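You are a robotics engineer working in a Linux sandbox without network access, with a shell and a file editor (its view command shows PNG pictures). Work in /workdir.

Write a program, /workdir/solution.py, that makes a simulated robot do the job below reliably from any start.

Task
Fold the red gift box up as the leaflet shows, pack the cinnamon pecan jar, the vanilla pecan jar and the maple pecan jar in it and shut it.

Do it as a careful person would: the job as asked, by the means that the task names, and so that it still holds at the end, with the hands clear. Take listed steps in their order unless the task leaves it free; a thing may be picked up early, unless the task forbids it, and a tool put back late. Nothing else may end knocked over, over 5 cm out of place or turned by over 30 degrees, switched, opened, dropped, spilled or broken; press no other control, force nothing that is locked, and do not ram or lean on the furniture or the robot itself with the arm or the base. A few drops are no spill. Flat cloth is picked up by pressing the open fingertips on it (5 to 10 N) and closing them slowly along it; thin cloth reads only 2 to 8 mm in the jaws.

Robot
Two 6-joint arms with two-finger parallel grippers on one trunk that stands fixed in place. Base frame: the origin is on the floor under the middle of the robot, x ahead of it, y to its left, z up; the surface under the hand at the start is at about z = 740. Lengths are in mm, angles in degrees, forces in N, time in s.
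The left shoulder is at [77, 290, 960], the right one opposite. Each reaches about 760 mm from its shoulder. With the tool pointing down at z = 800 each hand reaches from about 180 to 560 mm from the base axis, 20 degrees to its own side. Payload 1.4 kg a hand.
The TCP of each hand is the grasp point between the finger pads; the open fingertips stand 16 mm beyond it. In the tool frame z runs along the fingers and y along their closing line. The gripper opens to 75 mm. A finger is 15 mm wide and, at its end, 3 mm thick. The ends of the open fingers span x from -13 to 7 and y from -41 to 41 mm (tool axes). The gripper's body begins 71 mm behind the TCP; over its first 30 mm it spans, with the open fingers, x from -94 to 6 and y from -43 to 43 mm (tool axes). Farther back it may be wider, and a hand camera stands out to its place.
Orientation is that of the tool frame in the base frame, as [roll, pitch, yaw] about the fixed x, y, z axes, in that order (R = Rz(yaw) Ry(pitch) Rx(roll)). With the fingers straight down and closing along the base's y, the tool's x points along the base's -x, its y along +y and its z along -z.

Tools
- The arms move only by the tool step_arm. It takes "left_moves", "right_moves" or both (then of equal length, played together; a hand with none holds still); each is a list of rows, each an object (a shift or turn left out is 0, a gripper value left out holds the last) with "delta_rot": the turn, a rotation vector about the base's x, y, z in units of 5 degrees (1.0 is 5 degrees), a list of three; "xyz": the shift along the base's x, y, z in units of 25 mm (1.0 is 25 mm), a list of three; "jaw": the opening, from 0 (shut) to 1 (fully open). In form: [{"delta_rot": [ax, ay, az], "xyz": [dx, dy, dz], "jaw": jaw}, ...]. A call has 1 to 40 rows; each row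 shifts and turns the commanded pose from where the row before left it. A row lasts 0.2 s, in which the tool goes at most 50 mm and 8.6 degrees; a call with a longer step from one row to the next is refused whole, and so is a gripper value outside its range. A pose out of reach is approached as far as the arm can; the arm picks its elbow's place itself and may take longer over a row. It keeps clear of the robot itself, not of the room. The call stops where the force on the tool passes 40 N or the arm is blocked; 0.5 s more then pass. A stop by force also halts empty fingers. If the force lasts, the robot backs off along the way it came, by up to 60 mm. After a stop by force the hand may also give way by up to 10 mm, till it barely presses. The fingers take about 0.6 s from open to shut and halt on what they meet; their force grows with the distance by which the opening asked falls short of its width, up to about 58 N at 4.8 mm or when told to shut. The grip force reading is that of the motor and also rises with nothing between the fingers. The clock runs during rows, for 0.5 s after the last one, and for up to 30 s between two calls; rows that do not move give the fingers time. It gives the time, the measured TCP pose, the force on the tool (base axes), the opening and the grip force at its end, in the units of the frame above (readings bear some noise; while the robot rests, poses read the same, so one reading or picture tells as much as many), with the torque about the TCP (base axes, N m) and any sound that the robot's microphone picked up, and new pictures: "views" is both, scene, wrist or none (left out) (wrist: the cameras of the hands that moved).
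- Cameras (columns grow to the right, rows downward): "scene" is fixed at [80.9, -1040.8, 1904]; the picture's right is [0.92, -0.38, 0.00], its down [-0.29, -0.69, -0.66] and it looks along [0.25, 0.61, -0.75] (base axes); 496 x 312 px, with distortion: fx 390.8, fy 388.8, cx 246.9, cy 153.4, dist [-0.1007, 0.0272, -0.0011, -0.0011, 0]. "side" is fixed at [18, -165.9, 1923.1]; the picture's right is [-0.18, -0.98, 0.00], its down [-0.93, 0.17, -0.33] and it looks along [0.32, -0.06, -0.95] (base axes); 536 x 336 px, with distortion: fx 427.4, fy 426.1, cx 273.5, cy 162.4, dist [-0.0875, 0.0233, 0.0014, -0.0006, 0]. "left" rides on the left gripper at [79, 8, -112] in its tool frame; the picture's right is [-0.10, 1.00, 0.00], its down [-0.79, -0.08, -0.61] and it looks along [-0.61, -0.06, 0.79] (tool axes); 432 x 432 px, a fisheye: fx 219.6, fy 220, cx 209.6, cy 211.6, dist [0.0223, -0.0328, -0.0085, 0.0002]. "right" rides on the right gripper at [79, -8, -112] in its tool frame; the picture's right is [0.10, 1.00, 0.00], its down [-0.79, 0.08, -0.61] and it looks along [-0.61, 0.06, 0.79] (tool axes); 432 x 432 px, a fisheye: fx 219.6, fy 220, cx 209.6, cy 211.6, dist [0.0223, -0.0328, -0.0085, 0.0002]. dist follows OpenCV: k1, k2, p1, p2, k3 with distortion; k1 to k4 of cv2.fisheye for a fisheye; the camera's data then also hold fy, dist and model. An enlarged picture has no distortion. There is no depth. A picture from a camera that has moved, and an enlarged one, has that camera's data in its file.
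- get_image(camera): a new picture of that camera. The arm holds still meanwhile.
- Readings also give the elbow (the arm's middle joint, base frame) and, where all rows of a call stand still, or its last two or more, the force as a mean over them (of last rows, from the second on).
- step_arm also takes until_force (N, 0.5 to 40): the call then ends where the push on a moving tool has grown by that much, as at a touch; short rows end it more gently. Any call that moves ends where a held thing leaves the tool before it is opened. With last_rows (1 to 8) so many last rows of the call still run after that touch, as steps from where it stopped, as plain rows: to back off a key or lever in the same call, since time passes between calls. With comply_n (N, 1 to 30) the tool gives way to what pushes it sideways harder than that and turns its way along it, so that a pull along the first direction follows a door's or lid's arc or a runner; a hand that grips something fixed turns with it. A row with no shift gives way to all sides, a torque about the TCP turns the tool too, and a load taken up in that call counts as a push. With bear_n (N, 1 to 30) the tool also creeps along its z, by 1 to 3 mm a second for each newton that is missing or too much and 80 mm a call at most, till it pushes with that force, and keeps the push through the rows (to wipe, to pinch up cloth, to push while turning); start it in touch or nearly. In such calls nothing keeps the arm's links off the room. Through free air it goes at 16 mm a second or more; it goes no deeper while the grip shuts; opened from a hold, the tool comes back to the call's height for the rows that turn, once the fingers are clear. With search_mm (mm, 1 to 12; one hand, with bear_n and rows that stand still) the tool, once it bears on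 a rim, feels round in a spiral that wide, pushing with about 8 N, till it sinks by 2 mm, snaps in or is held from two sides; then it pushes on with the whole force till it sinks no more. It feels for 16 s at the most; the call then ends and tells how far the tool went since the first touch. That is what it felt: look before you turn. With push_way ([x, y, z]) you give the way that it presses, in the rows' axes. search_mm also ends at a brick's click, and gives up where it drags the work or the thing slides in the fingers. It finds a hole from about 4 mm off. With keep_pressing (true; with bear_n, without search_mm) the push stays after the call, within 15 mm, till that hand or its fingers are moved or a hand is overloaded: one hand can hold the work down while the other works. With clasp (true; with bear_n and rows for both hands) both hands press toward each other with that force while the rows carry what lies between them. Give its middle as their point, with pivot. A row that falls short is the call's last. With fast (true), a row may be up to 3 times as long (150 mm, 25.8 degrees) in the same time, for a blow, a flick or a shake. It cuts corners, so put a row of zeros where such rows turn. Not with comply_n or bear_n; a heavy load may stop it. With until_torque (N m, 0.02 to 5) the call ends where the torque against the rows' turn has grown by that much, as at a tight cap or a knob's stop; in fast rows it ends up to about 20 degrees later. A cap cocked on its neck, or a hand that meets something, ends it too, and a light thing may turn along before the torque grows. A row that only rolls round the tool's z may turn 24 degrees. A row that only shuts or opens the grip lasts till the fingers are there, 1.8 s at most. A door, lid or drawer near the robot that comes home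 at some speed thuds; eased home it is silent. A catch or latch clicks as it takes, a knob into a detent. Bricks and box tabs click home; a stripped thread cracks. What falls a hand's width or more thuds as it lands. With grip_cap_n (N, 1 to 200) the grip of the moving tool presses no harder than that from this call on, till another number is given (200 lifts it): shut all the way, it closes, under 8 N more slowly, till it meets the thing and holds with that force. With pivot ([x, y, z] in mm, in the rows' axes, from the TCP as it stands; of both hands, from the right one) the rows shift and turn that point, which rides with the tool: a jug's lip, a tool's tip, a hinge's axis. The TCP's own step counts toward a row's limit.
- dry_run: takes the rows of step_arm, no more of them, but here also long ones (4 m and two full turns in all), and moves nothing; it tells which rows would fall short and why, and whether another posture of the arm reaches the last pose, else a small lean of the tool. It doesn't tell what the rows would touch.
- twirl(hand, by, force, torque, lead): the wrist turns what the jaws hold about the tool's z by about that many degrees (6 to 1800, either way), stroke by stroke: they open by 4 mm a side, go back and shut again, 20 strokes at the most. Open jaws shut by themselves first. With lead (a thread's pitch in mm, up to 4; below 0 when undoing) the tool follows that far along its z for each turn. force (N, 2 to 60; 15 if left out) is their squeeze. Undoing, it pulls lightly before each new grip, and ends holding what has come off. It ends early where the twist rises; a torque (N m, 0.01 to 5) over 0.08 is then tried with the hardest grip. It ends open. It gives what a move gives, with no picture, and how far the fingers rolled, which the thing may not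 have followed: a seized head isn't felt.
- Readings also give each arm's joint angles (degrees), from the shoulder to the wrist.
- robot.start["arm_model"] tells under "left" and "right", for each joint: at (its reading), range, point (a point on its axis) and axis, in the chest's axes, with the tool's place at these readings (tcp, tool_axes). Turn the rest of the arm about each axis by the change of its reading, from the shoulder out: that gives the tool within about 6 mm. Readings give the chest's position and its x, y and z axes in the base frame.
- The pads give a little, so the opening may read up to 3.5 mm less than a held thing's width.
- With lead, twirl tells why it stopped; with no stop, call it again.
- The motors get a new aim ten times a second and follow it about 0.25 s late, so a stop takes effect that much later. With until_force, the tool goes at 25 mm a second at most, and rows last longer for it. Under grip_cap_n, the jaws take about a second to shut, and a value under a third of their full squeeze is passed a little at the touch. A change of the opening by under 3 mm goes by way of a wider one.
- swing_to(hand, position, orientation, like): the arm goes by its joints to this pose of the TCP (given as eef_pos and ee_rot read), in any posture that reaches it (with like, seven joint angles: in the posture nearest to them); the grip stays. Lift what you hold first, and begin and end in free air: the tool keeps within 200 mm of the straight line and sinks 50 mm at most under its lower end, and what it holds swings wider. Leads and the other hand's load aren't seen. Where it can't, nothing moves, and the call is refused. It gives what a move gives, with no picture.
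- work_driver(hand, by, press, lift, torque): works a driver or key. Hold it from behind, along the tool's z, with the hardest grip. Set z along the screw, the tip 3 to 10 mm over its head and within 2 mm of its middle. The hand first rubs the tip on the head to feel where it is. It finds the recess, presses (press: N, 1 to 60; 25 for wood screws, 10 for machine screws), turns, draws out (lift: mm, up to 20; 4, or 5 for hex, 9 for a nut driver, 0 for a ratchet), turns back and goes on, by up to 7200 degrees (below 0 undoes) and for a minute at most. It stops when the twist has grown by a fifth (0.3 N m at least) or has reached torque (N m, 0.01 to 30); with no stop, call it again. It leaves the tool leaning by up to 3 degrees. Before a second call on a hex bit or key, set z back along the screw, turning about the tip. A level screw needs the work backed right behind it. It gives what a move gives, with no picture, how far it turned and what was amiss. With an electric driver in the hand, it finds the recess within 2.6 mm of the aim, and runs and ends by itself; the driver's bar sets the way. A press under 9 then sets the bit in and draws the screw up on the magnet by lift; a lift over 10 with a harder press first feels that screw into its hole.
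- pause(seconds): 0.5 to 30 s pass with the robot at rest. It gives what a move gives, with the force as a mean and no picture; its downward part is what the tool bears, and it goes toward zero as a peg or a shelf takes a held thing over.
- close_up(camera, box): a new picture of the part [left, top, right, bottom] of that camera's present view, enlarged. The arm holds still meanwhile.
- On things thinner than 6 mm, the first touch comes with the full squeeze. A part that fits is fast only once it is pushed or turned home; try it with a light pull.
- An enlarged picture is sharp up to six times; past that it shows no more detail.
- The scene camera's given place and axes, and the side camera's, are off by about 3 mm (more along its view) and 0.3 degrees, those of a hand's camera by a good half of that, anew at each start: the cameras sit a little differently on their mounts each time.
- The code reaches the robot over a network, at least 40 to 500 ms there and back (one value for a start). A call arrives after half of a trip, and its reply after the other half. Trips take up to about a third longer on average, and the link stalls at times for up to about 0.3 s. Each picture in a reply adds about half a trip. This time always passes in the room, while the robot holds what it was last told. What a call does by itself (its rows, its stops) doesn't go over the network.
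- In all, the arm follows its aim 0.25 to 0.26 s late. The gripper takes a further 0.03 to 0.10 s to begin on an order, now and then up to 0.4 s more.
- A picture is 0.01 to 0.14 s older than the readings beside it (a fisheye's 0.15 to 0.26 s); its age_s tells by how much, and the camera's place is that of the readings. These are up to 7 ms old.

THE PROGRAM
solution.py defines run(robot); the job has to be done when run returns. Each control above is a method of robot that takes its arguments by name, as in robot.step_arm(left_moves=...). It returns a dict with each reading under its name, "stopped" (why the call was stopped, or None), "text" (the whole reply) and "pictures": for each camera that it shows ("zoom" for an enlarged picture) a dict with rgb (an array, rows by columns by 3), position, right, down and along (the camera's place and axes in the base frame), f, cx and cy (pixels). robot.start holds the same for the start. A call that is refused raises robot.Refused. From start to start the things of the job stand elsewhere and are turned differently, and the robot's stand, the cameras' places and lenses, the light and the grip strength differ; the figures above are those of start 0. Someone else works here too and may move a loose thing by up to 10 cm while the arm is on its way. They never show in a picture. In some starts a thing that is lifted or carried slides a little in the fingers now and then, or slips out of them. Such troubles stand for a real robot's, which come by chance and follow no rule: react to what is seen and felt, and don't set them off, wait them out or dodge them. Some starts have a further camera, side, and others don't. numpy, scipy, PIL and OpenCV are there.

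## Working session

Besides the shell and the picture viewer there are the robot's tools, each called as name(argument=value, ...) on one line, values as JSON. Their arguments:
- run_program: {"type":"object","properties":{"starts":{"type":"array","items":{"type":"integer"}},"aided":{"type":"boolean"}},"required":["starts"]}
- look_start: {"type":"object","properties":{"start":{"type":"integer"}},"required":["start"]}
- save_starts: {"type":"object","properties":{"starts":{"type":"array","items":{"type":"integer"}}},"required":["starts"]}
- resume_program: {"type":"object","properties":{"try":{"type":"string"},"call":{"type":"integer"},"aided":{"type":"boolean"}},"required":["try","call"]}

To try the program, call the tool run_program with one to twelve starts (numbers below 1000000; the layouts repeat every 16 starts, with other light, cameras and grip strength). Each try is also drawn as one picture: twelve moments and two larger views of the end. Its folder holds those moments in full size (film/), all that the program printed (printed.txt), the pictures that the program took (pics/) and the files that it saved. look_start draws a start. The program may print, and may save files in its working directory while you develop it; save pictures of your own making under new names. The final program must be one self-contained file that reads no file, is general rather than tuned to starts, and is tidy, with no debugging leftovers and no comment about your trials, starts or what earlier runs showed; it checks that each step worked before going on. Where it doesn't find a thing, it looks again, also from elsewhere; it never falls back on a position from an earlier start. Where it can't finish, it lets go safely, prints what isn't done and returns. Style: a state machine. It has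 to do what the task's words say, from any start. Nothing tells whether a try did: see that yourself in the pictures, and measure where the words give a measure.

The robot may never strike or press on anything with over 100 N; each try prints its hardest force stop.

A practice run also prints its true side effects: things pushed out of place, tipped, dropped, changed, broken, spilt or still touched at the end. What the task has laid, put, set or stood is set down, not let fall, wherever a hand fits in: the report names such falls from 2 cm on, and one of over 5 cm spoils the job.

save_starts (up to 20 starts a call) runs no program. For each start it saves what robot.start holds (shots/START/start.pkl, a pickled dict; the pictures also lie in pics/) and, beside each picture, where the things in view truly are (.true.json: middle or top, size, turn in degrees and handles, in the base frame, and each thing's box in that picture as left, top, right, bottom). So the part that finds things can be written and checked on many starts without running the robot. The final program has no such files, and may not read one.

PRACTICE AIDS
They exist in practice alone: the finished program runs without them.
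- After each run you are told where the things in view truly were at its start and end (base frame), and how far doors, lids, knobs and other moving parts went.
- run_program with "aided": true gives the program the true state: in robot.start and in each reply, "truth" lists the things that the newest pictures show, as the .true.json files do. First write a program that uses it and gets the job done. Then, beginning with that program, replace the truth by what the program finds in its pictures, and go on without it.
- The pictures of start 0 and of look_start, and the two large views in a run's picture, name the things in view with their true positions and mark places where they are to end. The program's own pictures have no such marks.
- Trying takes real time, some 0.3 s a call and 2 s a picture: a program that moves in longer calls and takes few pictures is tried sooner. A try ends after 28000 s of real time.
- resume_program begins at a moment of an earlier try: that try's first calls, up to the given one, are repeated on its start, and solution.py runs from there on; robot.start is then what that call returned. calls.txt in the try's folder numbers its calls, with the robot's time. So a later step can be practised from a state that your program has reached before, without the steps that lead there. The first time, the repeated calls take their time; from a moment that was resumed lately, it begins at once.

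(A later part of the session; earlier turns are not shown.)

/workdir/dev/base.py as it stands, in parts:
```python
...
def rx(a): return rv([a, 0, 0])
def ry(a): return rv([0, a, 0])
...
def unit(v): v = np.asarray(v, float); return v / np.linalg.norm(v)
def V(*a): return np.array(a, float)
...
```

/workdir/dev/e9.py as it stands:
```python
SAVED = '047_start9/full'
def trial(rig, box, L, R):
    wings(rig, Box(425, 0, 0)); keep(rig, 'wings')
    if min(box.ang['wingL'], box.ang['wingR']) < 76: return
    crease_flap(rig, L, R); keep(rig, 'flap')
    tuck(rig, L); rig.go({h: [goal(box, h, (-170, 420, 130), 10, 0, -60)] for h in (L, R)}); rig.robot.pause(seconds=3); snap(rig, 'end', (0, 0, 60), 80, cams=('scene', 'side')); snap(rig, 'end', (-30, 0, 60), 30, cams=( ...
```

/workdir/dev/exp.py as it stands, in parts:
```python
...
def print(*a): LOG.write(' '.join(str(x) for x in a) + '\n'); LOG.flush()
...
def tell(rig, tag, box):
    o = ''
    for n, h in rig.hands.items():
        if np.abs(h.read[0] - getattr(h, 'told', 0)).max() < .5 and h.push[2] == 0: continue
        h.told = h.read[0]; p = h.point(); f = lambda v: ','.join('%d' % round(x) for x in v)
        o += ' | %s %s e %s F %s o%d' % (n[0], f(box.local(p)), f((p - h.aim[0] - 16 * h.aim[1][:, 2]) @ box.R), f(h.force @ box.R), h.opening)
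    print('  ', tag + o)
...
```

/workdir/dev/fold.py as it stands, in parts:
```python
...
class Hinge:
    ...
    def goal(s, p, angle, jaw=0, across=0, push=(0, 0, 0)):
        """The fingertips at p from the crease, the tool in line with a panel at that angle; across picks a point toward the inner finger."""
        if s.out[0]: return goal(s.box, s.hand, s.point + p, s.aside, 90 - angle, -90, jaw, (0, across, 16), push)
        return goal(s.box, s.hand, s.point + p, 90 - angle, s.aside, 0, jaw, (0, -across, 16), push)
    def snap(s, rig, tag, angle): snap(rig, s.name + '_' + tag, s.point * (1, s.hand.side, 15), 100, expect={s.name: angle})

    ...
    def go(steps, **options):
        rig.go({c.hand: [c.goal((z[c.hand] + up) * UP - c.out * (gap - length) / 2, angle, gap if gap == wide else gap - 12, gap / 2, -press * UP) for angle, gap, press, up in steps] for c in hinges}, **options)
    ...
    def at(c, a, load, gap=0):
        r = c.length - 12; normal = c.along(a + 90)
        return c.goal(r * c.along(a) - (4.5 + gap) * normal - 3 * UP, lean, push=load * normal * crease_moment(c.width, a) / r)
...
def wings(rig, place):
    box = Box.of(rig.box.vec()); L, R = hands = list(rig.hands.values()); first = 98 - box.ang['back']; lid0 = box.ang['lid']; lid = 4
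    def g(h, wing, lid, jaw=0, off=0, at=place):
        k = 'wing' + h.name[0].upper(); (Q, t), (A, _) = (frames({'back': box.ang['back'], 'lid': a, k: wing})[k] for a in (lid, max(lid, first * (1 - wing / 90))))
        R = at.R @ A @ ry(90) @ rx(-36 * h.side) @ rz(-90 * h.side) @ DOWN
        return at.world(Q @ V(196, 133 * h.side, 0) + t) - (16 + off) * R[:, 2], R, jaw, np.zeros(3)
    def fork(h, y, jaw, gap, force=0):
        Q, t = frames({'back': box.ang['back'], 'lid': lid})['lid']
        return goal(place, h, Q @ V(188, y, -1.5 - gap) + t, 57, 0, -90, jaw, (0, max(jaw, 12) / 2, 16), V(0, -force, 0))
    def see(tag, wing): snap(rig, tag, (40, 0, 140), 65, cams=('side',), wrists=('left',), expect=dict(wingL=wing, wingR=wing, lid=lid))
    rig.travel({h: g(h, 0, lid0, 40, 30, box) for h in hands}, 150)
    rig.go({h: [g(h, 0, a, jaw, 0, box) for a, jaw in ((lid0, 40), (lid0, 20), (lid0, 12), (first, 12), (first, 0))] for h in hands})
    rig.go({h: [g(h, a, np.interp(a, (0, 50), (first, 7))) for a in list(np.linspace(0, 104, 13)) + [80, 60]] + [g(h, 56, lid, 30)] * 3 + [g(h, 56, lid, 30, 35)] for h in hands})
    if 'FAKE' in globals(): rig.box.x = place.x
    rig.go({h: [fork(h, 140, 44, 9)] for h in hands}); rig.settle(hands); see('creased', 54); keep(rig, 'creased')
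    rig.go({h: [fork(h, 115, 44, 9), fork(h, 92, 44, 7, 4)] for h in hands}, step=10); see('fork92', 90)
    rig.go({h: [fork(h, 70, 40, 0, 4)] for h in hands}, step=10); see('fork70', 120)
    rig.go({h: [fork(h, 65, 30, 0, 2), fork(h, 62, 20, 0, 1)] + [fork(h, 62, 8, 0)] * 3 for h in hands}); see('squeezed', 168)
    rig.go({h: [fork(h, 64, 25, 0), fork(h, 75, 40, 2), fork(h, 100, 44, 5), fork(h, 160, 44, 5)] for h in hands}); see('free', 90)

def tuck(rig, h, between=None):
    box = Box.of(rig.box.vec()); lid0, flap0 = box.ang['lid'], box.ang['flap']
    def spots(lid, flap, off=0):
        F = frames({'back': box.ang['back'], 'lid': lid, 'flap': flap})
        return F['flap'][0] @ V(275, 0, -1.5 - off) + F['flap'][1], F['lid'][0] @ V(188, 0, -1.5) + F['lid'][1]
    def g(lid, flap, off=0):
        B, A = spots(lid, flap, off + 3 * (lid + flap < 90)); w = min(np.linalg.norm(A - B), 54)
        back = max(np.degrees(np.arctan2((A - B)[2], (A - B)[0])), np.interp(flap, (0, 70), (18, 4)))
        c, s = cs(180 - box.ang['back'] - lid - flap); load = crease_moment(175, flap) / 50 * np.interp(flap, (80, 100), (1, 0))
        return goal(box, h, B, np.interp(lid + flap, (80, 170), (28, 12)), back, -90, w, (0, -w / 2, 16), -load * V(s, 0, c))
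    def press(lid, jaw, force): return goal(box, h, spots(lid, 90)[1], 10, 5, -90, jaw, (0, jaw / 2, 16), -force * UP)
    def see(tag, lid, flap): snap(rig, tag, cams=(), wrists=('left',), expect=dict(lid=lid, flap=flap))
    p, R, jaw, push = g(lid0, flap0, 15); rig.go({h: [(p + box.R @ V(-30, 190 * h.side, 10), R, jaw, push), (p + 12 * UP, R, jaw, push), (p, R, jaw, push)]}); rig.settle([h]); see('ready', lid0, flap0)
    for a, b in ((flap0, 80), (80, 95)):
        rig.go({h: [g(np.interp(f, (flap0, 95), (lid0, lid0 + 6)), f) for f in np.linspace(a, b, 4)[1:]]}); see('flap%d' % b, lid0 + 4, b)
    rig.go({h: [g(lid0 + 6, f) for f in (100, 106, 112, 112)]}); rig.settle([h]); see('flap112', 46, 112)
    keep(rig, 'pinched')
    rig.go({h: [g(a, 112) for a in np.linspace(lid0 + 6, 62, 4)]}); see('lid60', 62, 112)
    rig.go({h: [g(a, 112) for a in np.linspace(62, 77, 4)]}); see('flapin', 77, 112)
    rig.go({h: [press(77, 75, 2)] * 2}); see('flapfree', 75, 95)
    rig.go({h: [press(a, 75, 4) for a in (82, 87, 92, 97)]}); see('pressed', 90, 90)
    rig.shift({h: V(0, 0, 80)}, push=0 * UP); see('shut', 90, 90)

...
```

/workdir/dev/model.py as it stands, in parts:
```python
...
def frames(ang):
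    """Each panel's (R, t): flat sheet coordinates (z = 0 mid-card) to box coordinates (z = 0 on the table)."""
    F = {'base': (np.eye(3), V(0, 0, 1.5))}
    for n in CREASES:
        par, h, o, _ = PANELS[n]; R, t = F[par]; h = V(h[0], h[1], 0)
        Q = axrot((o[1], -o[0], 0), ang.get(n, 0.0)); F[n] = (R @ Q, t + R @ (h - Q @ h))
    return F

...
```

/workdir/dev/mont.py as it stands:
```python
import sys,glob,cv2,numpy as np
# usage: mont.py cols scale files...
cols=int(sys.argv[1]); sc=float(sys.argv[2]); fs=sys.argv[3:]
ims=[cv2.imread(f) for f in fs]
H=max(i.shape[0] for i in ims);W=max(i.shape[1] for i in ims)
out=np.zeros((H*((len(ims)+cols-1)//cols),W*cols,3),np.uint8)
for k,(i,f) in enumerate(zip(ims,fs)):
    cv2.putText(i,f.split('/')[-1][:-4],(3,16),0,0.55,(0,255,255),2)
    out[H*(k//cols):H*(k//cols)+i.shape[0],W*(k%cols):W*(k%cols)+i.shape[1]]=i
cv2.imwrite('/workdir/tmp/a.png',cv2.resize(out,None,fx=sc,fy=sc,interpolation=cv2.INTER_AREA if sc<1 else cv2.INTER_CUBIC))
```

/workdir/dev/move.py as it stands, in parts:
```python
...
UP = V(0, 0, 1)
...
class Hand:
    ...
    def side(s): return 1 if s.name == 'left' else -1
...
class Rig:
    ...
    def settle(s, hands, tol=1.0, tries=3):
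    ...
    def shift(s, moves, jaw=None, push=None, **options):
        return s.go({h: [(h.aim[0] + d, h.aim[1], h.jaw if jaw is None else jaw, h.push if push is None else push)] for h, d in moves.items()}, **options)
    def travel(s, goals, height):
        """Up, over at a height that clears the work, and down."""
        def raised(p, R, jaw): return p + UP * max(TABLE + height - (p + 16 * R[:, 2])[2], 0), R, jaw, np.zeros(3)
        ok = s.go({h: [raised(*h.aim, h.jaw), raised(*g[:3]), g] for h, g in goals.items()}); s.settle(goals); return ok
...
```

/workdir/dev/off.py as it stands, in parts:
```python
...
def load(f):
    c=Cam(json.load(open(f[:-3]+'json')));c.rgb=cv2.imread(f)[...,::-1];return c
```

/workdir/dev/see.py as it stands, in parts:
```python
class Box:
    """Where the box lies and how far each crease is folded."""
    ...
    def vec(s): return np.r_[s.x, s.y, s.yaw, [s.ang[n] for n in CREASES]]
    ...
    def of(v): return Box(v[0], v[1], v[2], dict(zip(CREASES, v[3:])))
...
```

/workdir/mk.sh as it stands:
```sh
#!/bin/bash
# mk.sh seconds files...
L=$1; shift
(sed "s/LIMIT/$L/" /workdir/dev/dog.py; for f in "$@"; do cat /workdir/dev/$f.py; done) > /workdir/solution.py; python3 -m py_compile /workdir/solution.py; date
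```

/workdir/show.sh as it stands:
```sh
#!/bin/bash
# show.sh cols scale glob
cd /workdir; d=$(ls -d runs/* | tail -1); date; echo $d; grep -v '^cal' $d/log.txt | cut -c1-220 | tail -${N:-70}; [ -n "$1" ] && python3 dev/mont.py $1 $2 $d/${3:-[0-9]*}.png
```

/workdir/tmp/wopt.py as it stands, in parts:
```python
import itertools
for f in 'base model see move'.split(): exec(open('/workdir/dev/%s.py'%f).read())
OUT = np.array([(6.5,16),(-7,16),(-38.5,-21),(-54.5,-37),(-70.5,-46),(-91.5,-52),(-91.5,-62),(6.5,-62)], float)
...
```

```bash
cd /workdir && cat dev/dog.py dev/fake.py && python3 - <<'E'
import re
s=open('dev/fold.py').read()
s=s.replace("R = at.R @ A @ ry(90) @ rx(-36 * h.side)","R = at.R @ A @ ry(90) @ rx(-np.interp(wing, (60, 95), (36, 30)) * h.side)")
s=s.replace("np.linspace(0, 104, 13)","np.linspace(0, 100, 13)")
open('dev/fold.py','w').write(s)
for f in ('e9','e10'):
    s=open('dev/%s.py'%f).read()
    s=s.replace("    tuck(rig, L)","    rig.go({R: [goal(box, R, (-170, 420, 130), 10, 0, -60)]}); tuck(rig, L)")
    open('dev/%s.py'%f,'w').write(s)
E
./mk.sh 600 base model see move exp fold e10 && python3 dev/fake.py 437 -2 -1 2>&1 | tail -30; ./mk.sh 900 base model see move exp fold e9
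```

```text
import threading as _th, os as _os
def _bark():
    open('WATCHDOG', 'w').write('fired'); _os._exit(3)
_dog = _th.Timer(LIMIT, _bark); _dog.daemon = True; _dog.start()
import sys as _sys
__name__ = 'sol'
class _Mod:
    def __getattr__(s, k):
        try: return globals()[k]
        except KeyError: raise AttributeError(k)
_sys.modules['sol'] = _Mod()
# offline kinematic check: python3 dev/fake.py [x y yaw]  (runs solution.py with a fake robot)
import sys, pickle, os
os.chdir('/workdir/tmp'); FAKE = True
exec(open('/workdir/solution.py').read())
from scipy.spatial import cKDTree
import builtins
def print(*a): builtins.print(*a)
def _box(lo, hi, g=9):
    ax = [np.linspace(a, b, max(2, int((b - a) / g) + 1)) for a, b in zip(lo, hi)]; P = np.stack(np.meshgrid(*ax), -1).reshape(-1, 3)
    return P[((P == lo) | (P == hi)).any(1)]
OUT = np.array([(6.5,16),(-7,16),(-38.5,-21),(-54.5,-37),(-70.5,-46),(-91.5,-52),(-91.5,-62),(6.5,-62)], float)
_f = np.concatenate([np.linspace(a, b, int(np.linalg.norm(b - a) / 3) + 2) for a, b in zip(OUT, np.roll(OUT, -1, 0))] + [np.array([(x, z) for x in range(-90, 6, 7) for z in range(-60, 16, 7) if cv2.pointPolygonTest(OUT.astype('f4'), (x, z), False) > 0])])
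def cloud(name, w):
    t = np.interp(-_f[:, 1], (-16, 12, 54), (3, 8.5, 25)); sg = 1 if name == 'left' else -1
    parts = {'finger': np.concatenate([np.c_[_f[:, 0], s * (w / 2 + k * t), _f[:, 1]] for s in (1, -1) for k in (0, 1)]),
      'body': np.r_[_box(V(-94, -48, -85), V(6, 48, -62)), _box(V(-92, -w / 2 - 25, -72), V(6, w / 2 + 25, -60))],
      'motor': np.array([(-44 + r * np.cos(a), r * np.sin(a), z) for z in range(-270, -80, 10) for r in [32 if z > -170 else 45] for a in np.arange(0, 6.28, .3)]),
      'camera': np.r_[np.linspace((-14, 0, -105), (80, 8 * sg, -118), 14), _box(V(72, 8 * sg - 14, -140), V(104, 8 * sg + 14, -106))]}
    return np.concatenate(list(parts.values())), np.concatenate([[k] * len(v) for k, v in parts.items()])
class Fake:
    Refused = RuntimeError
    def __init__(s):
        s.start = pickle.load(open('/workdir/shots/9/start.pkl', 'rb')); s.r = {k: v for k, v in s.start.items() if k not in ('pictures', 'truth')}; s.r['text'] = ''
        s.arm = {h: Arm(s.start['arm_model'][h], s.start['chest position']) for h in HANDS}; s.p = {h: read_pose(s.r, h) for h in HANDS}
        s.q = {h: s.arm[h].at.copy() for h in HANDS}; s.w = dict.fromkeys(HANDS, 75.); s.t = 0; s.box = None; s.worst = {}
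    def note(s, k, d, what):
        if d < s.worst.get(k, (1e9,))[0]: s.worst[k] = (round(float(d)), what)
    def clouds(s):
        C = {}
        for h in HANDS:
            P, lab = cloud(h, s.w[h]); C[h] = (P @ s.p[h][1].T + s.p[h][0], lab, P)
        return C
    def check(s):
        C = s.clouds(); L = {}
        for h in HANDS:
            P, lab, T = C[h]; m = T[:, 2] < -5; k = np.argmin(P[m, 2]); s.note('table', P[m, 2][k] - TABLE, h[0] + lab[m][k])
            d = np.hypot(np.maximum(P[:, 0] - 155, 0), np.maximum(np.abs(P[:, 2] - 812) - 23, 0)); s.note('beam', d.min(), h[0] + lab[d.argmin()])
            J = s.arm[h].fk(s.q[h])[2]; L[h] = np.r_[np.linspace(J[2], J[3], 12), np.linspace(J[3], J[4], 4)]
            m = np.minimum(s.q[h] - s.arm[h].range[:, 0], s.arm[h].range[:, 1] - s.q[h]); s.note('joint', m.min(), h[0] + str(m.argmin()))
        d, i = cKDTree(C['left'][0]).query(C['right'][0]); k = d.argmin(); s.note('hands', d[k], C['left'][1][i[k]] + '/' + C['right'][1][k])
        s.note('hands', cKDTree(L['left']).query(L['right'])[0].min() - 90, 'arms')
        for a, b in (HANDS, HANDS[::-1]): s.note('hands', cKDTree(C[a][0]).query(L[b])[0].min() - 45, 'hand/arm')
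    def card(s, box, skip=()):
        pl = box.placed(); out = []
        for h, (P, lab, T) in s.clouds().items():
            for i, n in enumerate(PANELS):
                if n in skip: continue
                q = (P - pl[1][i]) @ pl[0][i]; poly = np.array(PANELS[n][3], 'f4'); near = np.flatnonzero((np.abs(q[:, 2]) < 9) & (q[:, :2] > poly.min(0) - 9).all(1) & (q[:, :2] < poly.max(0) + 9).all(1))
                if not len(near): continue
                d = np.array([np.hypot(max(abs(q[k, 2]) - 1.5, 0), max(-cv2.pointPolygonTest(poly, (float(q[k, 0]), float(q[k, 1])), True), 0)) for k in near])
                if d.min() < 5: k = near[d < max(d.min() + .1, 2)]; out.append('%s:%s-%s %d z%d..%d' % (h[0], lab[near[d.argmin()]], n, d.min(), T[k, 2].min(), T[k, 2].max()))
        return out
    def step_arm(s, left_moves=None, right_moves=None, **kw):
        M = {h: m for h, m in zip(HANDS, (left_moves, right_moves)) if m}
        for k in range(len(left_moves or right_moves)):
            for h, m in M.items():
                r = m[k]; s.p[h] = s.p[h][0] + 25 * np.array(r['xyz']), rv(5 * np.array(r['delta_rot'])) @ s.p[h][1]; s.w[h] = 75 * r['jaw']
                s.q[h], miss = s.arm[h].ik(*s.p[h], s.q[h])
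                if np.linalg.norm(r['xyz']) > 2 or np.linalg.norm(r['delta_rot']) > 1.72: print('ROW TOO LONG')
            s.check(); s.t += .2
        for h, (P, _, _) in s.clouds().items():
            s.r[h + '_eef_pos'] = s.p[h][0]; s.r[h + '_ee_rot'] = Rot.from_matrix(s.p[h][1]).as_euler('xyz', degrees=True); s.r[h + '_opening'] = s.w[h]
            s.r[h + '_joint angles'] = np.insert(s.q[h], 2, 0); s.r[h + '_force'] = [0, 0, max(0, 744 - P[:, 2].min()) * 12]
        s.t += .8; s.r['time'] = s.t; return dict(s.r)
    def pause(s, seconds): return dict(s.r)
    def report(s, tag, box):
        lim = {'table': 6, 'beam': 25, 'joint': 8, 'hands': 25}
        print('%-14s t=%d' % (tag, s.t), ' '.join('%s=%d(%s)' % (k, *v) for k, v in s.worst.items() if v[0] < lim[k]), '|', ', '.join(s.card(box))); s.worst = {}
fake = Fake(); POSE = [float(a) for a in sys.argv[1:4]] or [388, 30, 8]
def begin(robot, saved=None):
    rig = Rig(robot); rig.box = Box(*POSE); robot.box = lambda: rig.box; robot.angles = lambda: rig.box.ang; robot.n = 0; return rig
def snap(rig, tag, *a, expect={}, **k): rig.box.ang.update(expect); fake.report(tag, rig.box)
def tell(*a, **k): pass
keep = record = relook = tell
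Hand.STIFF = Hand.STIFF * 1e6
Rig.land = lambda s, hands, drop, force: s.shift({h: -drop * UP for h in hands})
run(fake)
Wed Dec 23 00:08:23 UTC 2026
creased        t=18 hands=21(arms) | 
fork92         t=20  | l:finger-lid 4 z9..11, l:finger-wingL 0 z5..16, r:finger-wingR 0 z-1..16
fork70         t=22  | l:finger-lid 0 z-25..16, l:finger-flap 0 z-32..-14, l:finger-wingL 0 z-18..16, r:finger-lid 0 z-25..16, r:finger-flap 0 z-47..-14, r:finger-wingR 0 z-18..16
squeezed       t=24  | l:finger-lid 0 z-18..16, l:finger-flap 2 z-14..-14, l:finger-wingL 0 z-18..16, r:finger-lid 0 z-32..16, r:finger-flap 0 z-53..-14, r:finger-wingR 0 z-32..16
free           t=25  | 
flap0          t=32  | l:finger-flap 0 z-12..16, r:finger-front 4 z-10..-10, r:finger-outerR 0 z-7..16, r:finger-topR 0 z-10..11, r:finger-innerR 0 z-7..16, r:finger-fearR 1 z-4..16
flaptop        t=36 hands=15(hand/arm) | l:finger-flap 0 z-7..16, r:finger-front 4 z-10..-10, r:finger-outerR 0 z-7..16, r:finger-topR 0 z-10..11, r:finger-innerR 0 z-7..16, r:finger-fearR 1 z-4..16
flaprest       t=40 hands=6(hand/arm) | 
ready          t=46 joint=4(l3) | 
flap80         t=47  | l:finger-flap 0 z16..16
flap95         t=49  | l:finger-flap 0 z10..16
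flap112        t=50  | 
lid60          t=52  | l:finger-lid 0 z10..16, l:finger-flap 0 z13..16
flapin         t=54  | l:finger-front 3 z-1..-1, l:finger-lid 0 z10..16, l:finger-flap 0 z13..16
flapfree       t=56  | l:finger-lid 0 z10..16
pressed        t=57  | l:finger-lid 0 z4..13
shut           t=59  | 
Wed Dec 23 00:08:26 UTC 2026
```

resume_program(try="047_start9", call=348, aided=true)

```text
start 9: the program ran to its end; ended at 605 s after 24 calls; force stops 0; side effects: none; picture: runs/060_start9/film.png
truly, at the start (base frame, mm): red gift box middle [388.0, 30.0, 741.0], turned -82.0 degrees; cinnamon pecan jar middle [518.0, 240.0, 761.0], turned -59.0 degrees; red gift box inside top [392.0, 31.0, 743.0], turned -82.0 degrees; vanilla pecan jar middle [604.0, 217.0, 761.0], turned 11.0 degrees; maple pecan jar middle [361.0, -273.0, 761.0], turned -90.0 degrees; red gift box right front ear middle [319.0, -106.0, 741.0], turned to -0.0 degrees (shut 90.0, open 0.0); red gift box right outer wall middle [407.0, -104.0, 741.0], turned to -0.0 degrees (shut 90.0, open 0.0); red gift box front wall middle [300.0, 18.0, 741.0], turned to 0.0 degrees (shut 90.0, open 0.0); red gift box right wall top middle [412.0, -140.0, 741.0], turned to 0.0 degrees (shut 90.0, open 0.0); red gift box right inner wall middle [417.0, -175.0, 741.0], turned to 0.0 degrees (shut 90.0, open 0.0); red gift box right back ear middle [492.0, -81.0, 741.0], turned to 0.0 degrees (shut 90.0, open 0.0); large flame ring middle [355.0, 380.0, 749.0], turned -81.0 degrees; red gift box back wall middle [476.0, 43.0, 741.0], turned to -0.0 degrees (shut 90.0, open 0.0); red gift box left front ear middle [284.0, 142.0, 741.0], turned to -0.0 degrees (shut 90.0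, open 0.0); red gift box left outer wall middle [369.0, 165.0, 741.0], turned to -0.0 degrees (shut 90.0, open 0.0); red gift box right lid wing middle [579.0, -60.0, 741.0], turned to 0.0 degrees (shut 90.0, open 0.0)
truly, at the end (base frame, mm): red gift box middle [419.0, 15.0, 741.0], turned -88.0 degrees; cinnamon pecan jar middle [419.0, -41.0, 764.0], turned -107.0 degrees; red gift box inside top [423.0, 15.0, 743.0], turned -88.0 degrees; vanilla pecan jar middle [413.0, 13.0, 764.0], turned -55.0 degrees; maple pecan jar middle [411.0, 67.0, 764.0], turned -74.0 degrees; red gift box left lid wing middle [462.0, 106.0, 864.0], turned to 94.7 degrees (shut 90.0, open 0.0); red gift box right lid wing middle [481.0, -96.0, 862.0], turned to 30.8 degrees (shut 90.0, open 0.0); red gift box left wall top middle [415.0, 115.0, 807.0], turned to 79.1 degrees (shut 90.0, open 0.0); red gift box left back ear middle [450.0, 116.0, 775.0], turned to 89.5 degrees (shut 90.0, open 0.0); red gift box right wall top middle [422.0, -86.0, 807.0], turned to 81.2 degrees (shut 90.0, open 0.0); red gift box left outer wall middle [415.0, 118.0, 774.0], turned to 89.6 degrees (shut 90.0, open 0.0); red gift box left inner wall middle [415.0, 111.0, 776.0], turned to 100.2 degrees (shut 90.0, open 0.0); red gift box right back ear middle [457.0, -84.0, 775.0], turned to 89.5 degrees (shut 90.0, open 0.0); red gift box right outer wall middle [422.0, -89.0, 774.0], turned to 89.6 degrees (shut 90.0, open 0.0); red gift box right inner wall middle [422.0, -82.0, 776.0], turned to 98.1 degrees (shut 90.0, open 0.0); red gift box lid middle [489.0, 17.0, 861.0], turned to 0.2 degrees (shut 90.0, open 0.0)
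truly, parts that move: red gift box right front ear turns from 90 (shut) to 0 (open) degrees: -0 at the start, -0 to 89.5 on the way, 89.5 at the end; red gift box right outer wall turns from 90 (shut) to 0 (open) degrees: -0 at the start, -0 to 89.6 on the way, 89.6 at the end; red gift box front wall turns from 90 (shut) to 0 (open) degrees: 0 at the start, 0 to 87.4 on the way, 87.4 at the end; red gift box right wall top turns from 90 (shut) to 0 (open) degrees: 0 at the start, 0 to 81.2 on the way, 81.2 at the end; red gift box right inner wall turns from 90 (shut) to 0 (open) degrees: 0 at the start, 0 to 98.1 on the way, 98.1 at the end; red gift box right back ear turns from 90 (shut) to 0 (open) degrees: 0 at the start, 0 to 89.6 on the way, 89.5 at the end; red gift box back wall turns from 90 (shut) to 0 (open) degrees: -0 at the start, -0 to 83.2 on the way, 83.2 at the end; red gift box left front ear turns from 90 (shut) to 0 (open) degrees: -0 at the start, -0 to 89.5 on the way, 89.5 at the end
```

```bash
cd /workdir && ./show.sh 6 0.6 | sed 's/ \(bear\|fear\|inner\|outer\|top\)[LR]=[0-9]*//g'
```

```text
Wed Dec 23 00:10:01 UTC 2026
runs/060_start9
   creased | l 41,143,132 e -1,0,0 F -1,0,0 o43 | r 46,-137,133 e 0,1,1 F 1,1,-2 o44
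# 360 creased t 592.5 box 426 -8 741 4 0 wingL=44 wingR=48
KEEP creased 360
   fork92 | l 57,92,132 e -3,-4,0 F 1,2,-1 o44 | r 49,-85,137 e 2,3,5 F 3,-2,-2 o44
# 363 fork92 t 595.6 box 424 -5 742 4 0 wingL=96 wingR=48
   fork70 | l 51,67,135 e -5,-4,3 F -2,5,0 o40 | r 49,-65,137 e 4,3,4 F 5,-5,0 o42
# 366 fork70 t 598.5 box 415 13 742 6 0 back=83 wingL=143 wingR=48
   squeezed | l 74,42,136 e -4,0,3 F -4,4,4 o8 | r 66,-85,134 e 1,-2,1 F -4,-1,0 o8
# 369 squeezed t 601.4 box 419 15 741 2 0 back=83 lid=3 wingL=172 wingR=13
   free | l 64,144,131 e 0,1,-1 F -4,-1,-1 o43 | r 53,-177,136 e 1,0,4 F 0,0,0 o43
# 372 free t 604.2 box 419 15 741 2 0 wingL=94 wingR=30
KEEP wings 372
```

View /workdir/tmp/a.png

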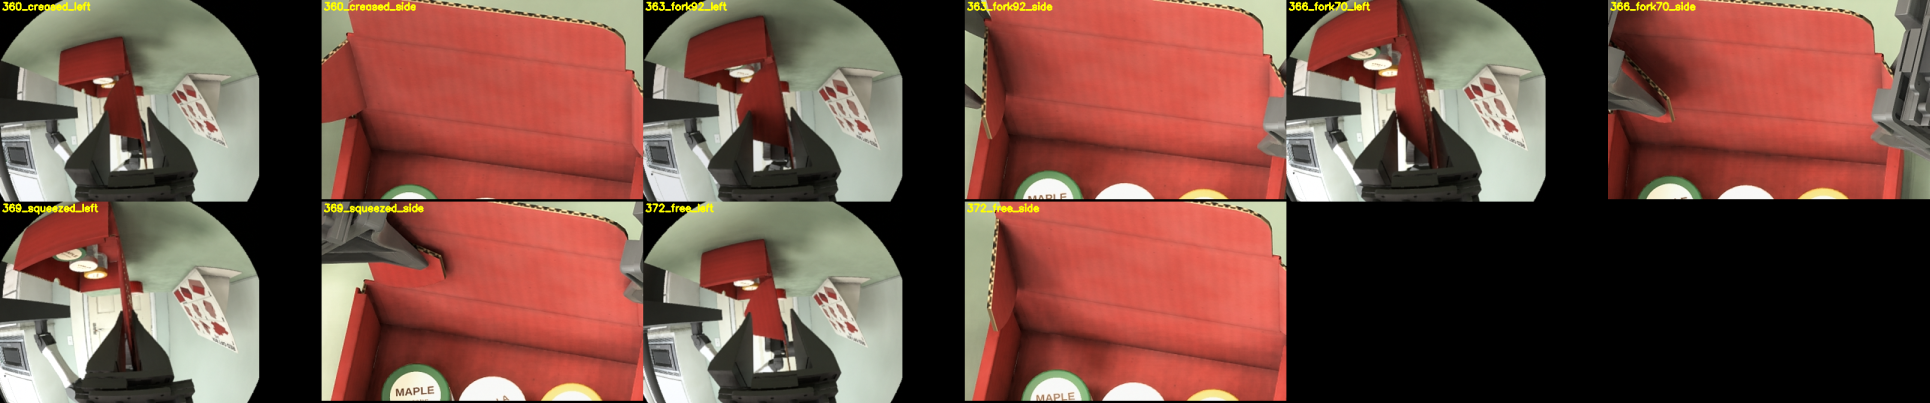

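```bash
cd /workdir && python3 - <<'E'
s=open('dev/fold.py').read()
a=s.index("    def fork(h, y, jaw"); b=s.index("    def see(tag, wing)")
s=s[:a]+s[b:]
a=s.index("    rig.go({h: [fork(h, 140, 44, 9)]"); b=s.index("def tuck(")
s=s[:a]+'''    see('creased', 50)

def squeeze_wings(rig):
    box = Box.of(rig.box.vec()); hands = list(rig.hands.values()); lid = 2
    def fork(h, y, jaw, gap, force=0):
        Q, t = frames({'back': box.ang['back'], 'lid': lid})['lid']
        return goal(box, h, Q @ V(188, y, -1.5 - gap) + t, 57, 0, -90, jaw, (0, max(jaw, 12) / 2, 16), V(0, -force, 0))
    def see(tag, wing): snap(rig, tag, (40, 0, 140), 80, cams=('side',), expect=dict(wingL=wing, wingR=wing, lid=lid))
    rig.go({h: [fork(h, 145, 36, 9)] for h in hands}); rig.settle(hands)
    rig.go({h: [fork(h, 115, 36, 9), fork(h, 92, 42, 7, 4)] for h in hands}, step=10); see('fork92', 90)
    rig.go({h: [fork(h, 70, 40, 0, 4)] for h in hands}, step=10)
    rig.go({h: [fork(h, 65, 30, 0, 2), fork(h, 62, 20, 0, 1)] + [fork(h, 62, 8, 0)] * 3 for h in hands}); see('squeezed', 168)
    rig.go({h: [fork(h, 64, 25, 0), fork(h, 75, 40, 2), fork(h, 100, 44, 5), fork(h, 160, 44, 5)] for h in hands}); see('free', 90)

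'''+s[b:]
open('dev/fold.py','w').write(s)
s=open('dev/e9.py').read()
s=s.replace("047_start9/full","060_start9/creased").replace("wings(rig, Box(425, 0, 0))","squeeze_wings(rig)")
open('dev/e9.py','w').write(s)
E
./mk.sh 900 base model see move exp fold e9
```

```text
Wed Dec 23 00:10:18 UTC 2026
```

resume_program(try="060_start9", call=360, aided=true)

```text
start 9: the program ran to its end; ended at 673 s after 50 calls; force stops 0; side effects: none; picture: runs/061_start9/film.png
truly, at the start (base frame, mm): red gift box middle [388.0, 30.0, 741.0], turned -82.0 degrees; cinnamon pecan jar middle [518.0, 240.0, 761.0], turned -59.0 degrees; red gift box inside top [392.0, 31.0, 743.0], turned -82.0 degrees; vanilla pecan jar middle [604.0, 217.0, 761.0], turned 11.0 degrees; maple pecan jar middle [361.0, -273.0, 761.0], turned -90.0 degrees; red gift box right front ear middle [319.0, -106.0, 741.0], turned to -0.0 degrees (shut 90.0, open 0.0); red gift box right outer wall middle [407.0, -104.0, 741.0], turned to -0.0 degrees (shut 90.0, open 0.0); red gift box front wall middle [300.0, 18.0, 741.0], turned to 0.0 degrees (shut 90.0, open 0.0); red gift box right wall top middle [412.0, -140.0, 741.0], turned to 0.0 degrees (shut 90.0, open 0.0); red gift box right inner wall middle [417.0, -175.0, 741.0], turned to 0.0 degrees (shut 90.0, open 0.0); red gift box right back ear middle [492.0, -81.0, 741.0], turned to 0.0 degrees (shut 90.0, open 0.0); large flame ring middle [355.0, 380.0, 749.0], turned -81.0 degrees; red gift box back wall middle [476.0, 43.0, 741.0], turned to -0.0 degrees (shut 90.0, open 0.0); red gift box left front ear middle [284.0, 142.0, 741.0], turned to -0.0 degrees (shut 90.0, open 0.0); red gift box left outer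 wall middle [369.0, 165.0, 741.0], turned to -0.0 degrees (shut 90.0, open 0.0); red gift box right lid wing middle [579.0, -60.0, 741.0], turned to 0.0 degrees (shut 90.0, open 0.0)
truly, at the end (base frame, mm): red gift box middle [424.0, -12.0, 741.0], turned -86.0 degrees; cinnamon pecan jar middle [424.0, -67.0, 764.0], turned -106.0 degrees; red gift box inside top [428.0, -12.0, 743.0], turned -86.0 degrees; vanilla pecan jar middle [417.0, -13.0, 764.0], turned -54.0 degrees; maple pecan jar middle [415.0, 41.0, 764.0], turned -73.0 degrees; large flame ring middle [355.0, 380.0, 749.0], turned -81.0 degrees; ramekin middle [495.0, -320.0, 763.0], turned -86.0 degrees; red gift box left front ear middle [383.0, 85.0, 774.0], turned to 89.5 degrees (shut 90.0, open 0.0); red gift box right front ear middle [398.0, -115.0, 774.0], turned to 89.5 degrees (shut 90.0, open 0.0); red gift box left wall top middle [417.0, 88.0, 807.0], turned to 79.0 degrees (shut 90.0, open 0.0); red gift box right wall top middle [431.0, -112.0, 807.0], turned to 80.3 degrees (shut 90.0, open 0.0); red gift box left outer wall middle [416.0, 91.0, 774.0], turned to 89.6 degrees (shut 90.0, open 0.0); red gift box right outer wall middle [431.0, -116.0, 774.0], turned to 89.6 degrees (shut 90.0, open 0.0); red gift box left inner wall middle [417.0, 84.0, 776.0], turned to 100.3 degrees (shut 90.0, open 0.0); red gift box left lid wing middle [421.0, 78.0, 792.0], turned to 93.6 degrees (shut 90.0, open 0.0); red gift box right lid wing middle [434.0, -102.0, 792.0], turned to 93.7 degrees (shut 90.0, open 0.0)
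truly, parts that move: red gift box right front ear turns from 90 (shut) to 0 (open) degrees: -0 at the start, -0 to 89.5 on the way, 89.5 at the end; red gift box right outer wall turns from 90 (shut) to 0 (open) degrees: -0 at the start, -0 to 89.7 on the way, 89.6 at the end; red gift box front wall turns from 90 (shut) to 0 (open) degrees: 0 at the start, 0 to 87.4 on the way, 86.3 at the end; red gift box right wall top turns from 90 (shut) to 0 (open) degrees: 0 at the start, 0 to 81.3 on the way, 80.3 at the end; red gift box right inner wall turns from 90 (shut) to 0 (open) degrees: 0 at the start, 0 to 99.1 on the way, 99 at the end; red gift box right back ear turns from 90 (shut) to 0 (open) degrees: 0 at the start, 0 to 89.6 on the way, 89.6 at the end; red gift box back wall turns from 90 (shut) to 0 (open) degrees: -0 at the start, -0 to 84.7 on the way, 84.7 at the end; red gift box left front ear turns from 90 (shut) to 0 (open) degrees: -0 at the start, -0 to 89.5 on the way, 89.5 at the end
```

```bash
cd /workdir && ./show.sh 6 0.6 | sed 's/ \(bear\|fear\|inner\|outer\|top\)[LR]=[0-9]*//g'; tail -3 runs/060_start9/calls.txt | cut -c1-200; grep -n '^ *36[01]' runs/060_start9/calls.txt | cut -c1-200
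```

```text
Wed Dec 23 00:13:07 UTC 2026
runs/061_start9
   fork92 | l 56,87,135 e -1,-5,4 F -1,1,-2 o42 | r 56,-87,133 e -2,5,2 F -4,-2,-2 o42
# 365 fork92 t 600.4 box 423 -9 741 4 0 wingL=99 wingR=98
   squeezed | l 66,62,134 e -3,-1,2 F -3,0,1 o7 | r 67,-62,134 e -1,0,2 F 4,-2,3 o6
# 368 squeezed t 605.2 box 422 -9 741 5 0 lid=3 wingL=171 wingR=165
   free | l 63,158,132 e 1,-2,1 F -2,0,-1 o44 | r 55,-161,131 e 0,0,0 F -6,2,0 o44
# 370 free t 607.7 box 422 -9 741 5 0 wingL=93 wingR=93
KEEP wings 370
   flap0 | l 64,42,212 e -3,2,-1 F 0,1,0 o2 | r -31,-100,54 e -1,0,0 F -2,-1,2 o8
# 376 flap0 t 623.2 box 422 -11 741 5 0 back=83 flap=13 front=87 lid=5 wingL=93 wingR=93
   flaptop | l 108,43,157 e 0,1,11 F -3,2,6 o2
# 378 flaptop t 627.8 box 424 -12 742 4 0 back=82 flap=121 front=87 lid=-31 wingL=93 wingR=93
   flaprest | l 11,195,238 e 1,3,-1 F -1,-1,-2 o29 | r -69,-97,93 e 1,1,-1 F 1,1,0 o29
# 380 flaprest t 632.9 box 424 -13 741 4 0 back=83 flap=64 front=87 lid=2 wingL=93 wingR=93
KEEP flap 380
   ready | l 75,1,219 e 1,0,3 F -6,4,-2 o53 | r -168,-420,129 e 2,0,-1 F -2,1,-1 o0
# 386 ready t 643.3 box 424 -13 741 4 0 back=83 flap=64 front=87 lid=2 wingL=93 wingR=93
   flap80 | l 57,1,193 e 3,0,2 F 5,-4,3 o53
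# 388 flap80 t 645.2 box 424 -13 741 4 0 back=83 flap=85 front=87 lid=5 wingL=93 wingR=93
   flap95 | l 54,0,183 e 8,-1,8 F -3,5,0 o53
# 390 flap95 t 647.1 box 424 -13 741 4 0 back=83 flap=98 front=87 lid=6 wingL=93 wingR=93
   flap112 | l 48,-1,162 e 1,-1,0 F -4,4,2 o50
# 395 flap112 t 652.4 box 424 -13 741 4 0 back=83 flap=120 front=87 lid=12 wingL=93 wingR=93
KEEP pinched 395
   lid60 | l -4,-4,99 e 8,-6,3 F 4,-6,2 o51
# 397 lid60 t 655.1 box 424 -13 741 4 0 back=83 flap=121 front=87 lid=60 wingL=93 wingR=93
   flapin | l -11,-4,80 e 7,-7,5 F 0,-2,4 o51
# 399 flapin t 657.3 box 424 -13 741 4 0 back=84 flap=120 front=87 lid=75 wingL=93 wingR=93
   flapfree | l -25,-2,88 e 10,-2,1 F -1,3,4 o74
# 401 flapfree t 659.6 box 424 -12 741 4 0 back=84 flap=94 front=86 lid=75 wingL=93 wingR=93
   pressed | l -29,-3,66 e 11,-2,2 F 2,-3,11 o74
# 403 pressed t 661.8 box 424 -12 741 4 0 back=84 flap=81 front=86 lid=97 wingL=93 wingR=93
   shut | l -41,-2,140 e -1,0,-5 F -2,2,-2 o74
# 405 shut t 663.8 box 424 -12 741 4 0 back=84 flap=90 front=86 lid=85 wingL=93 wingR=93
   end | l -171,422,126 e -1,2,-4 F -2,0,-1 o0 | r -169,-420,130 e 1,0,0 F 1,-2,0 o0
# 409 end t 667.8 box 424 -12 741 4 0 wingL=93
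   end
# 410 end t 667.8 box 424 -12 741 4 0 wingL=93 wingR=93
370 604.2 s step_arm
371 604.5 s close_up
372 605.0 s get_image
360:360 593.4 s get_image
361:361 595.6 s step_arm
```

View /workdir/tmp/a.png

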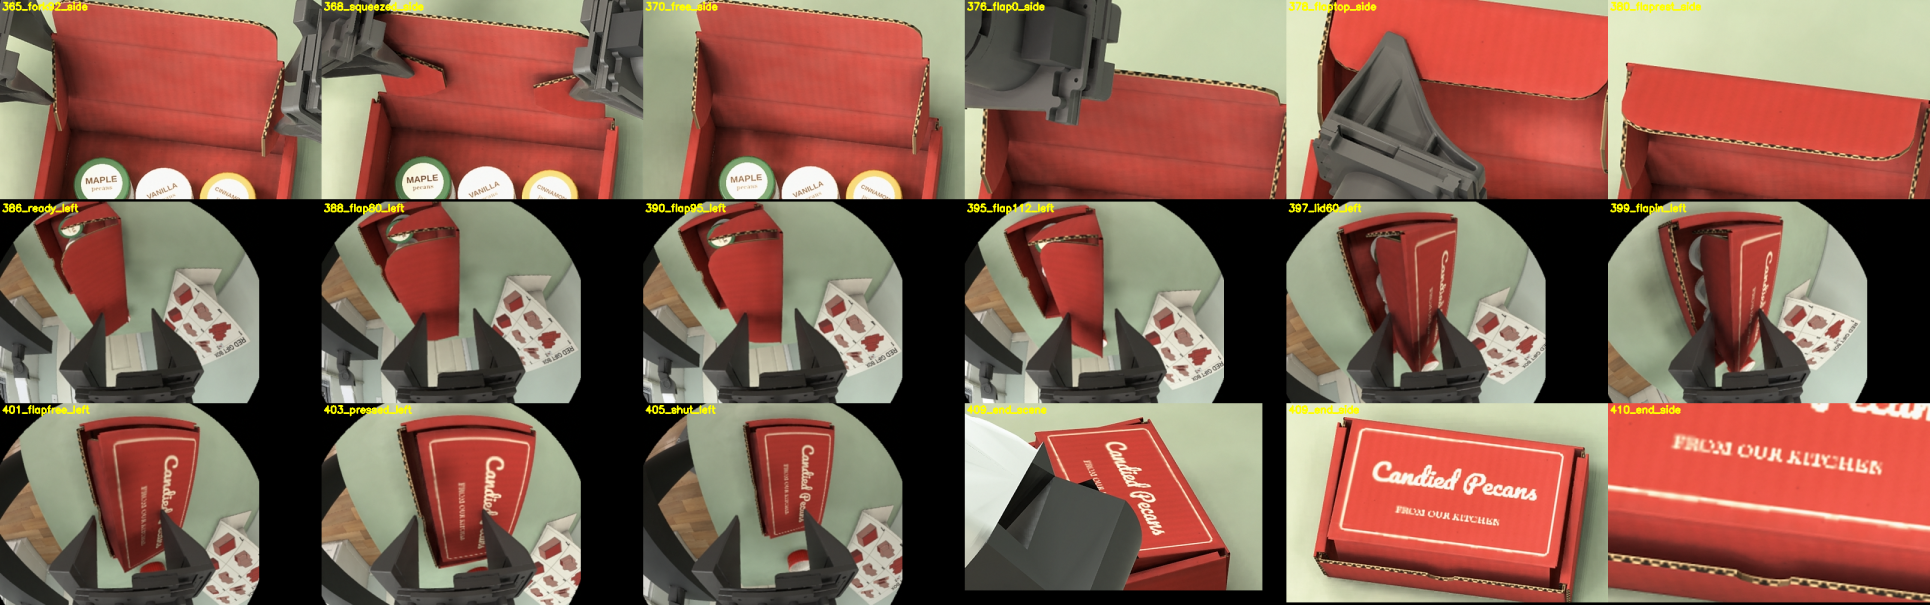

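```bash
cd /workdir && cat > dev/e11.py <<'E'
SAVED = None
def trial(rig, box, L, R):
    hands = [L, R]; k = int(round(box.x)); t0 = time.time(); print('wall', time.strftime('%X'))
    variants = {388: [(4, 0, 0, 0), (8, 0, 0, 0), (16, 0, 0, 0), (8, 0, 0, 30)], 405: [(8, 0, 20, 0), (8, 0, 35, 0), (4, 0, 35, 0), (8, 0, -10, 0)], 430: [(8, 15, 0, 0), (8, 30, 0, 0), (8, 30, 20, 0), (3, 10, 10, 0)]}[k]
    for i, (f, out, back, jaw) in enumerate(variants):
        d = V(0, 60 * (-1) ** i * (-1 if box.y > 0 and i == 0 else 1), 0) if i == 0 else -d
        rig.travel({h: goal(box, h, (-20, 95, 13), out, back, 0, jaw) for h in hands}, 30); rig.shift({h: -10 * UP for h in hands}, step=6); rig.shift({h: 0 * UP for h in hands}, push=-f * UP); tell(rig, 'down', box)
        y0 = box.y; rig.shift({h: d for h in hands}, push=f * (.5 * unit(d) - UP), step=15); snap(rig, 'drag', half=300); print('VARIANT', f, out, back, jaw, 'moved', (box.y - y0) / d[1])
        rig.shift({h: 25 * UP for h in hands}, push=0 * UP, step=10)
    print('wall', time.strftime('%X'))
E
./mk.sh 600 base model see move exp fold e11; python3 - <<'E'
import json,glob
for n in range(16):
    T={}
    for f in glob.glob('/workdir/shots/%d/pics/*.true.json'%n):
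        d=json.load(open(f)); d=d if isinstance(d,list) else d.get('things',d)
        for t in d: T[t['name']]=t
    print(n,[ (k[:7],[int(v) for v in (t.get('centre') or t.get('top'))[:2]]) for k,t in T.items() if not k.startswith('red gift box ')], len(glob.glob('/workdir/shots/%d/pics/*side.png'%n)))
E
```

```text
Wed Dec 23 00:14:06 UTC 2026
0 [('red gif', [343, -43]), ('cinnamo', [578, 121]), ('vanilla', [331, 439]), ('maple p', [287, -488])] 1
1 [('red gif', [404, -176]), ('cinnamo', [677, 51]), ('vanilla', [485, 178]), ('maple p', [304, -457]), ('large f', [305, 230])] 1
2 [('red gif', [456, -58]), ('cinnamo', [566, 189]), ('vanilla', [601, 280]), ('maple p', [438, -367]), ('large f', [405, 330])] 1
3 [('red gif', [339, -178]), ('cinnamo', [541, 272]), ('vanilla', [431, 204]), ('maple p', [469, -355]), ('large f', [305, 230])] 1
4 [('red gif', [312, 64]), ('cinnamo', [411, 401]), ('vanilla', [394, 294]), ('maple p', [328, -422])] 1
5 [('red gif', [454, 1]), ('cinnamo', [509, 403]), ('vanilla', [291, 416]), ('maple p', [290, -205]), ('large f', [255, 330])] 1
6 [('red gif', [307, 0]), ('cinnamo', [436, 405]), ('vanilla', [420, 293]), ('maple p', [311, -451]), ('large f', [305, 230])] 1
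7 [('red gif', [407, -108]), ('cinnamo', [450, 256]), ('vanilla', [566, 241]), ('maple p', [343, -402]), ('large f', [355, 180])] 1
8 [('red gif', [329, -112]), ('cinnamo', [442, 289]), ('vanilla', [510, 152]), ('maple p', [315, -424])] 1
9 [('red gif', [388, 30]), ('cinnamo', [518, 240]), ('vanilla', [604, 217]), ('maple p', [361, -273]), ('large f', [355, 380])] 1
10 [('red gif', [430, 31]), ('cinnamo', [448, 409]), ('vanilla', [544, 417]), ('maple p', [339, -411]), ('large f', [305, 330])] 1
11 [('red gif', [400, 8]), ('cinnamo', [576, 395]), ('vanilla', [411, 260]), ('maple p', [315, -401]), ('large f', [305, 280])] 1
12 [('red gif', [346, 105]), ('cinnamo', [531, 373]), ('vanilla', [393, 445]), ('maple p', [207, -441]), ('large f', [255, 330])] 1
13 [('red gif', [303, -130]), ('cinnamo', [436, 292]), ('vanilla', [352, 420]), ('maple p', [249, -429])] 1
14 [('red gif', [405, -18]), ('cinnamo', [598, 378]), ('vanilla', [579, 244]), ('maple p', [348, -345]), ('large f', [405, 330])] 1
15 [('red gif', [446, -84]), ('cinnamo', [386, 225]), ('vanilla', [539, 175]), ('maple p', [299, -465]), ('large f', [305, 230])] 1
```

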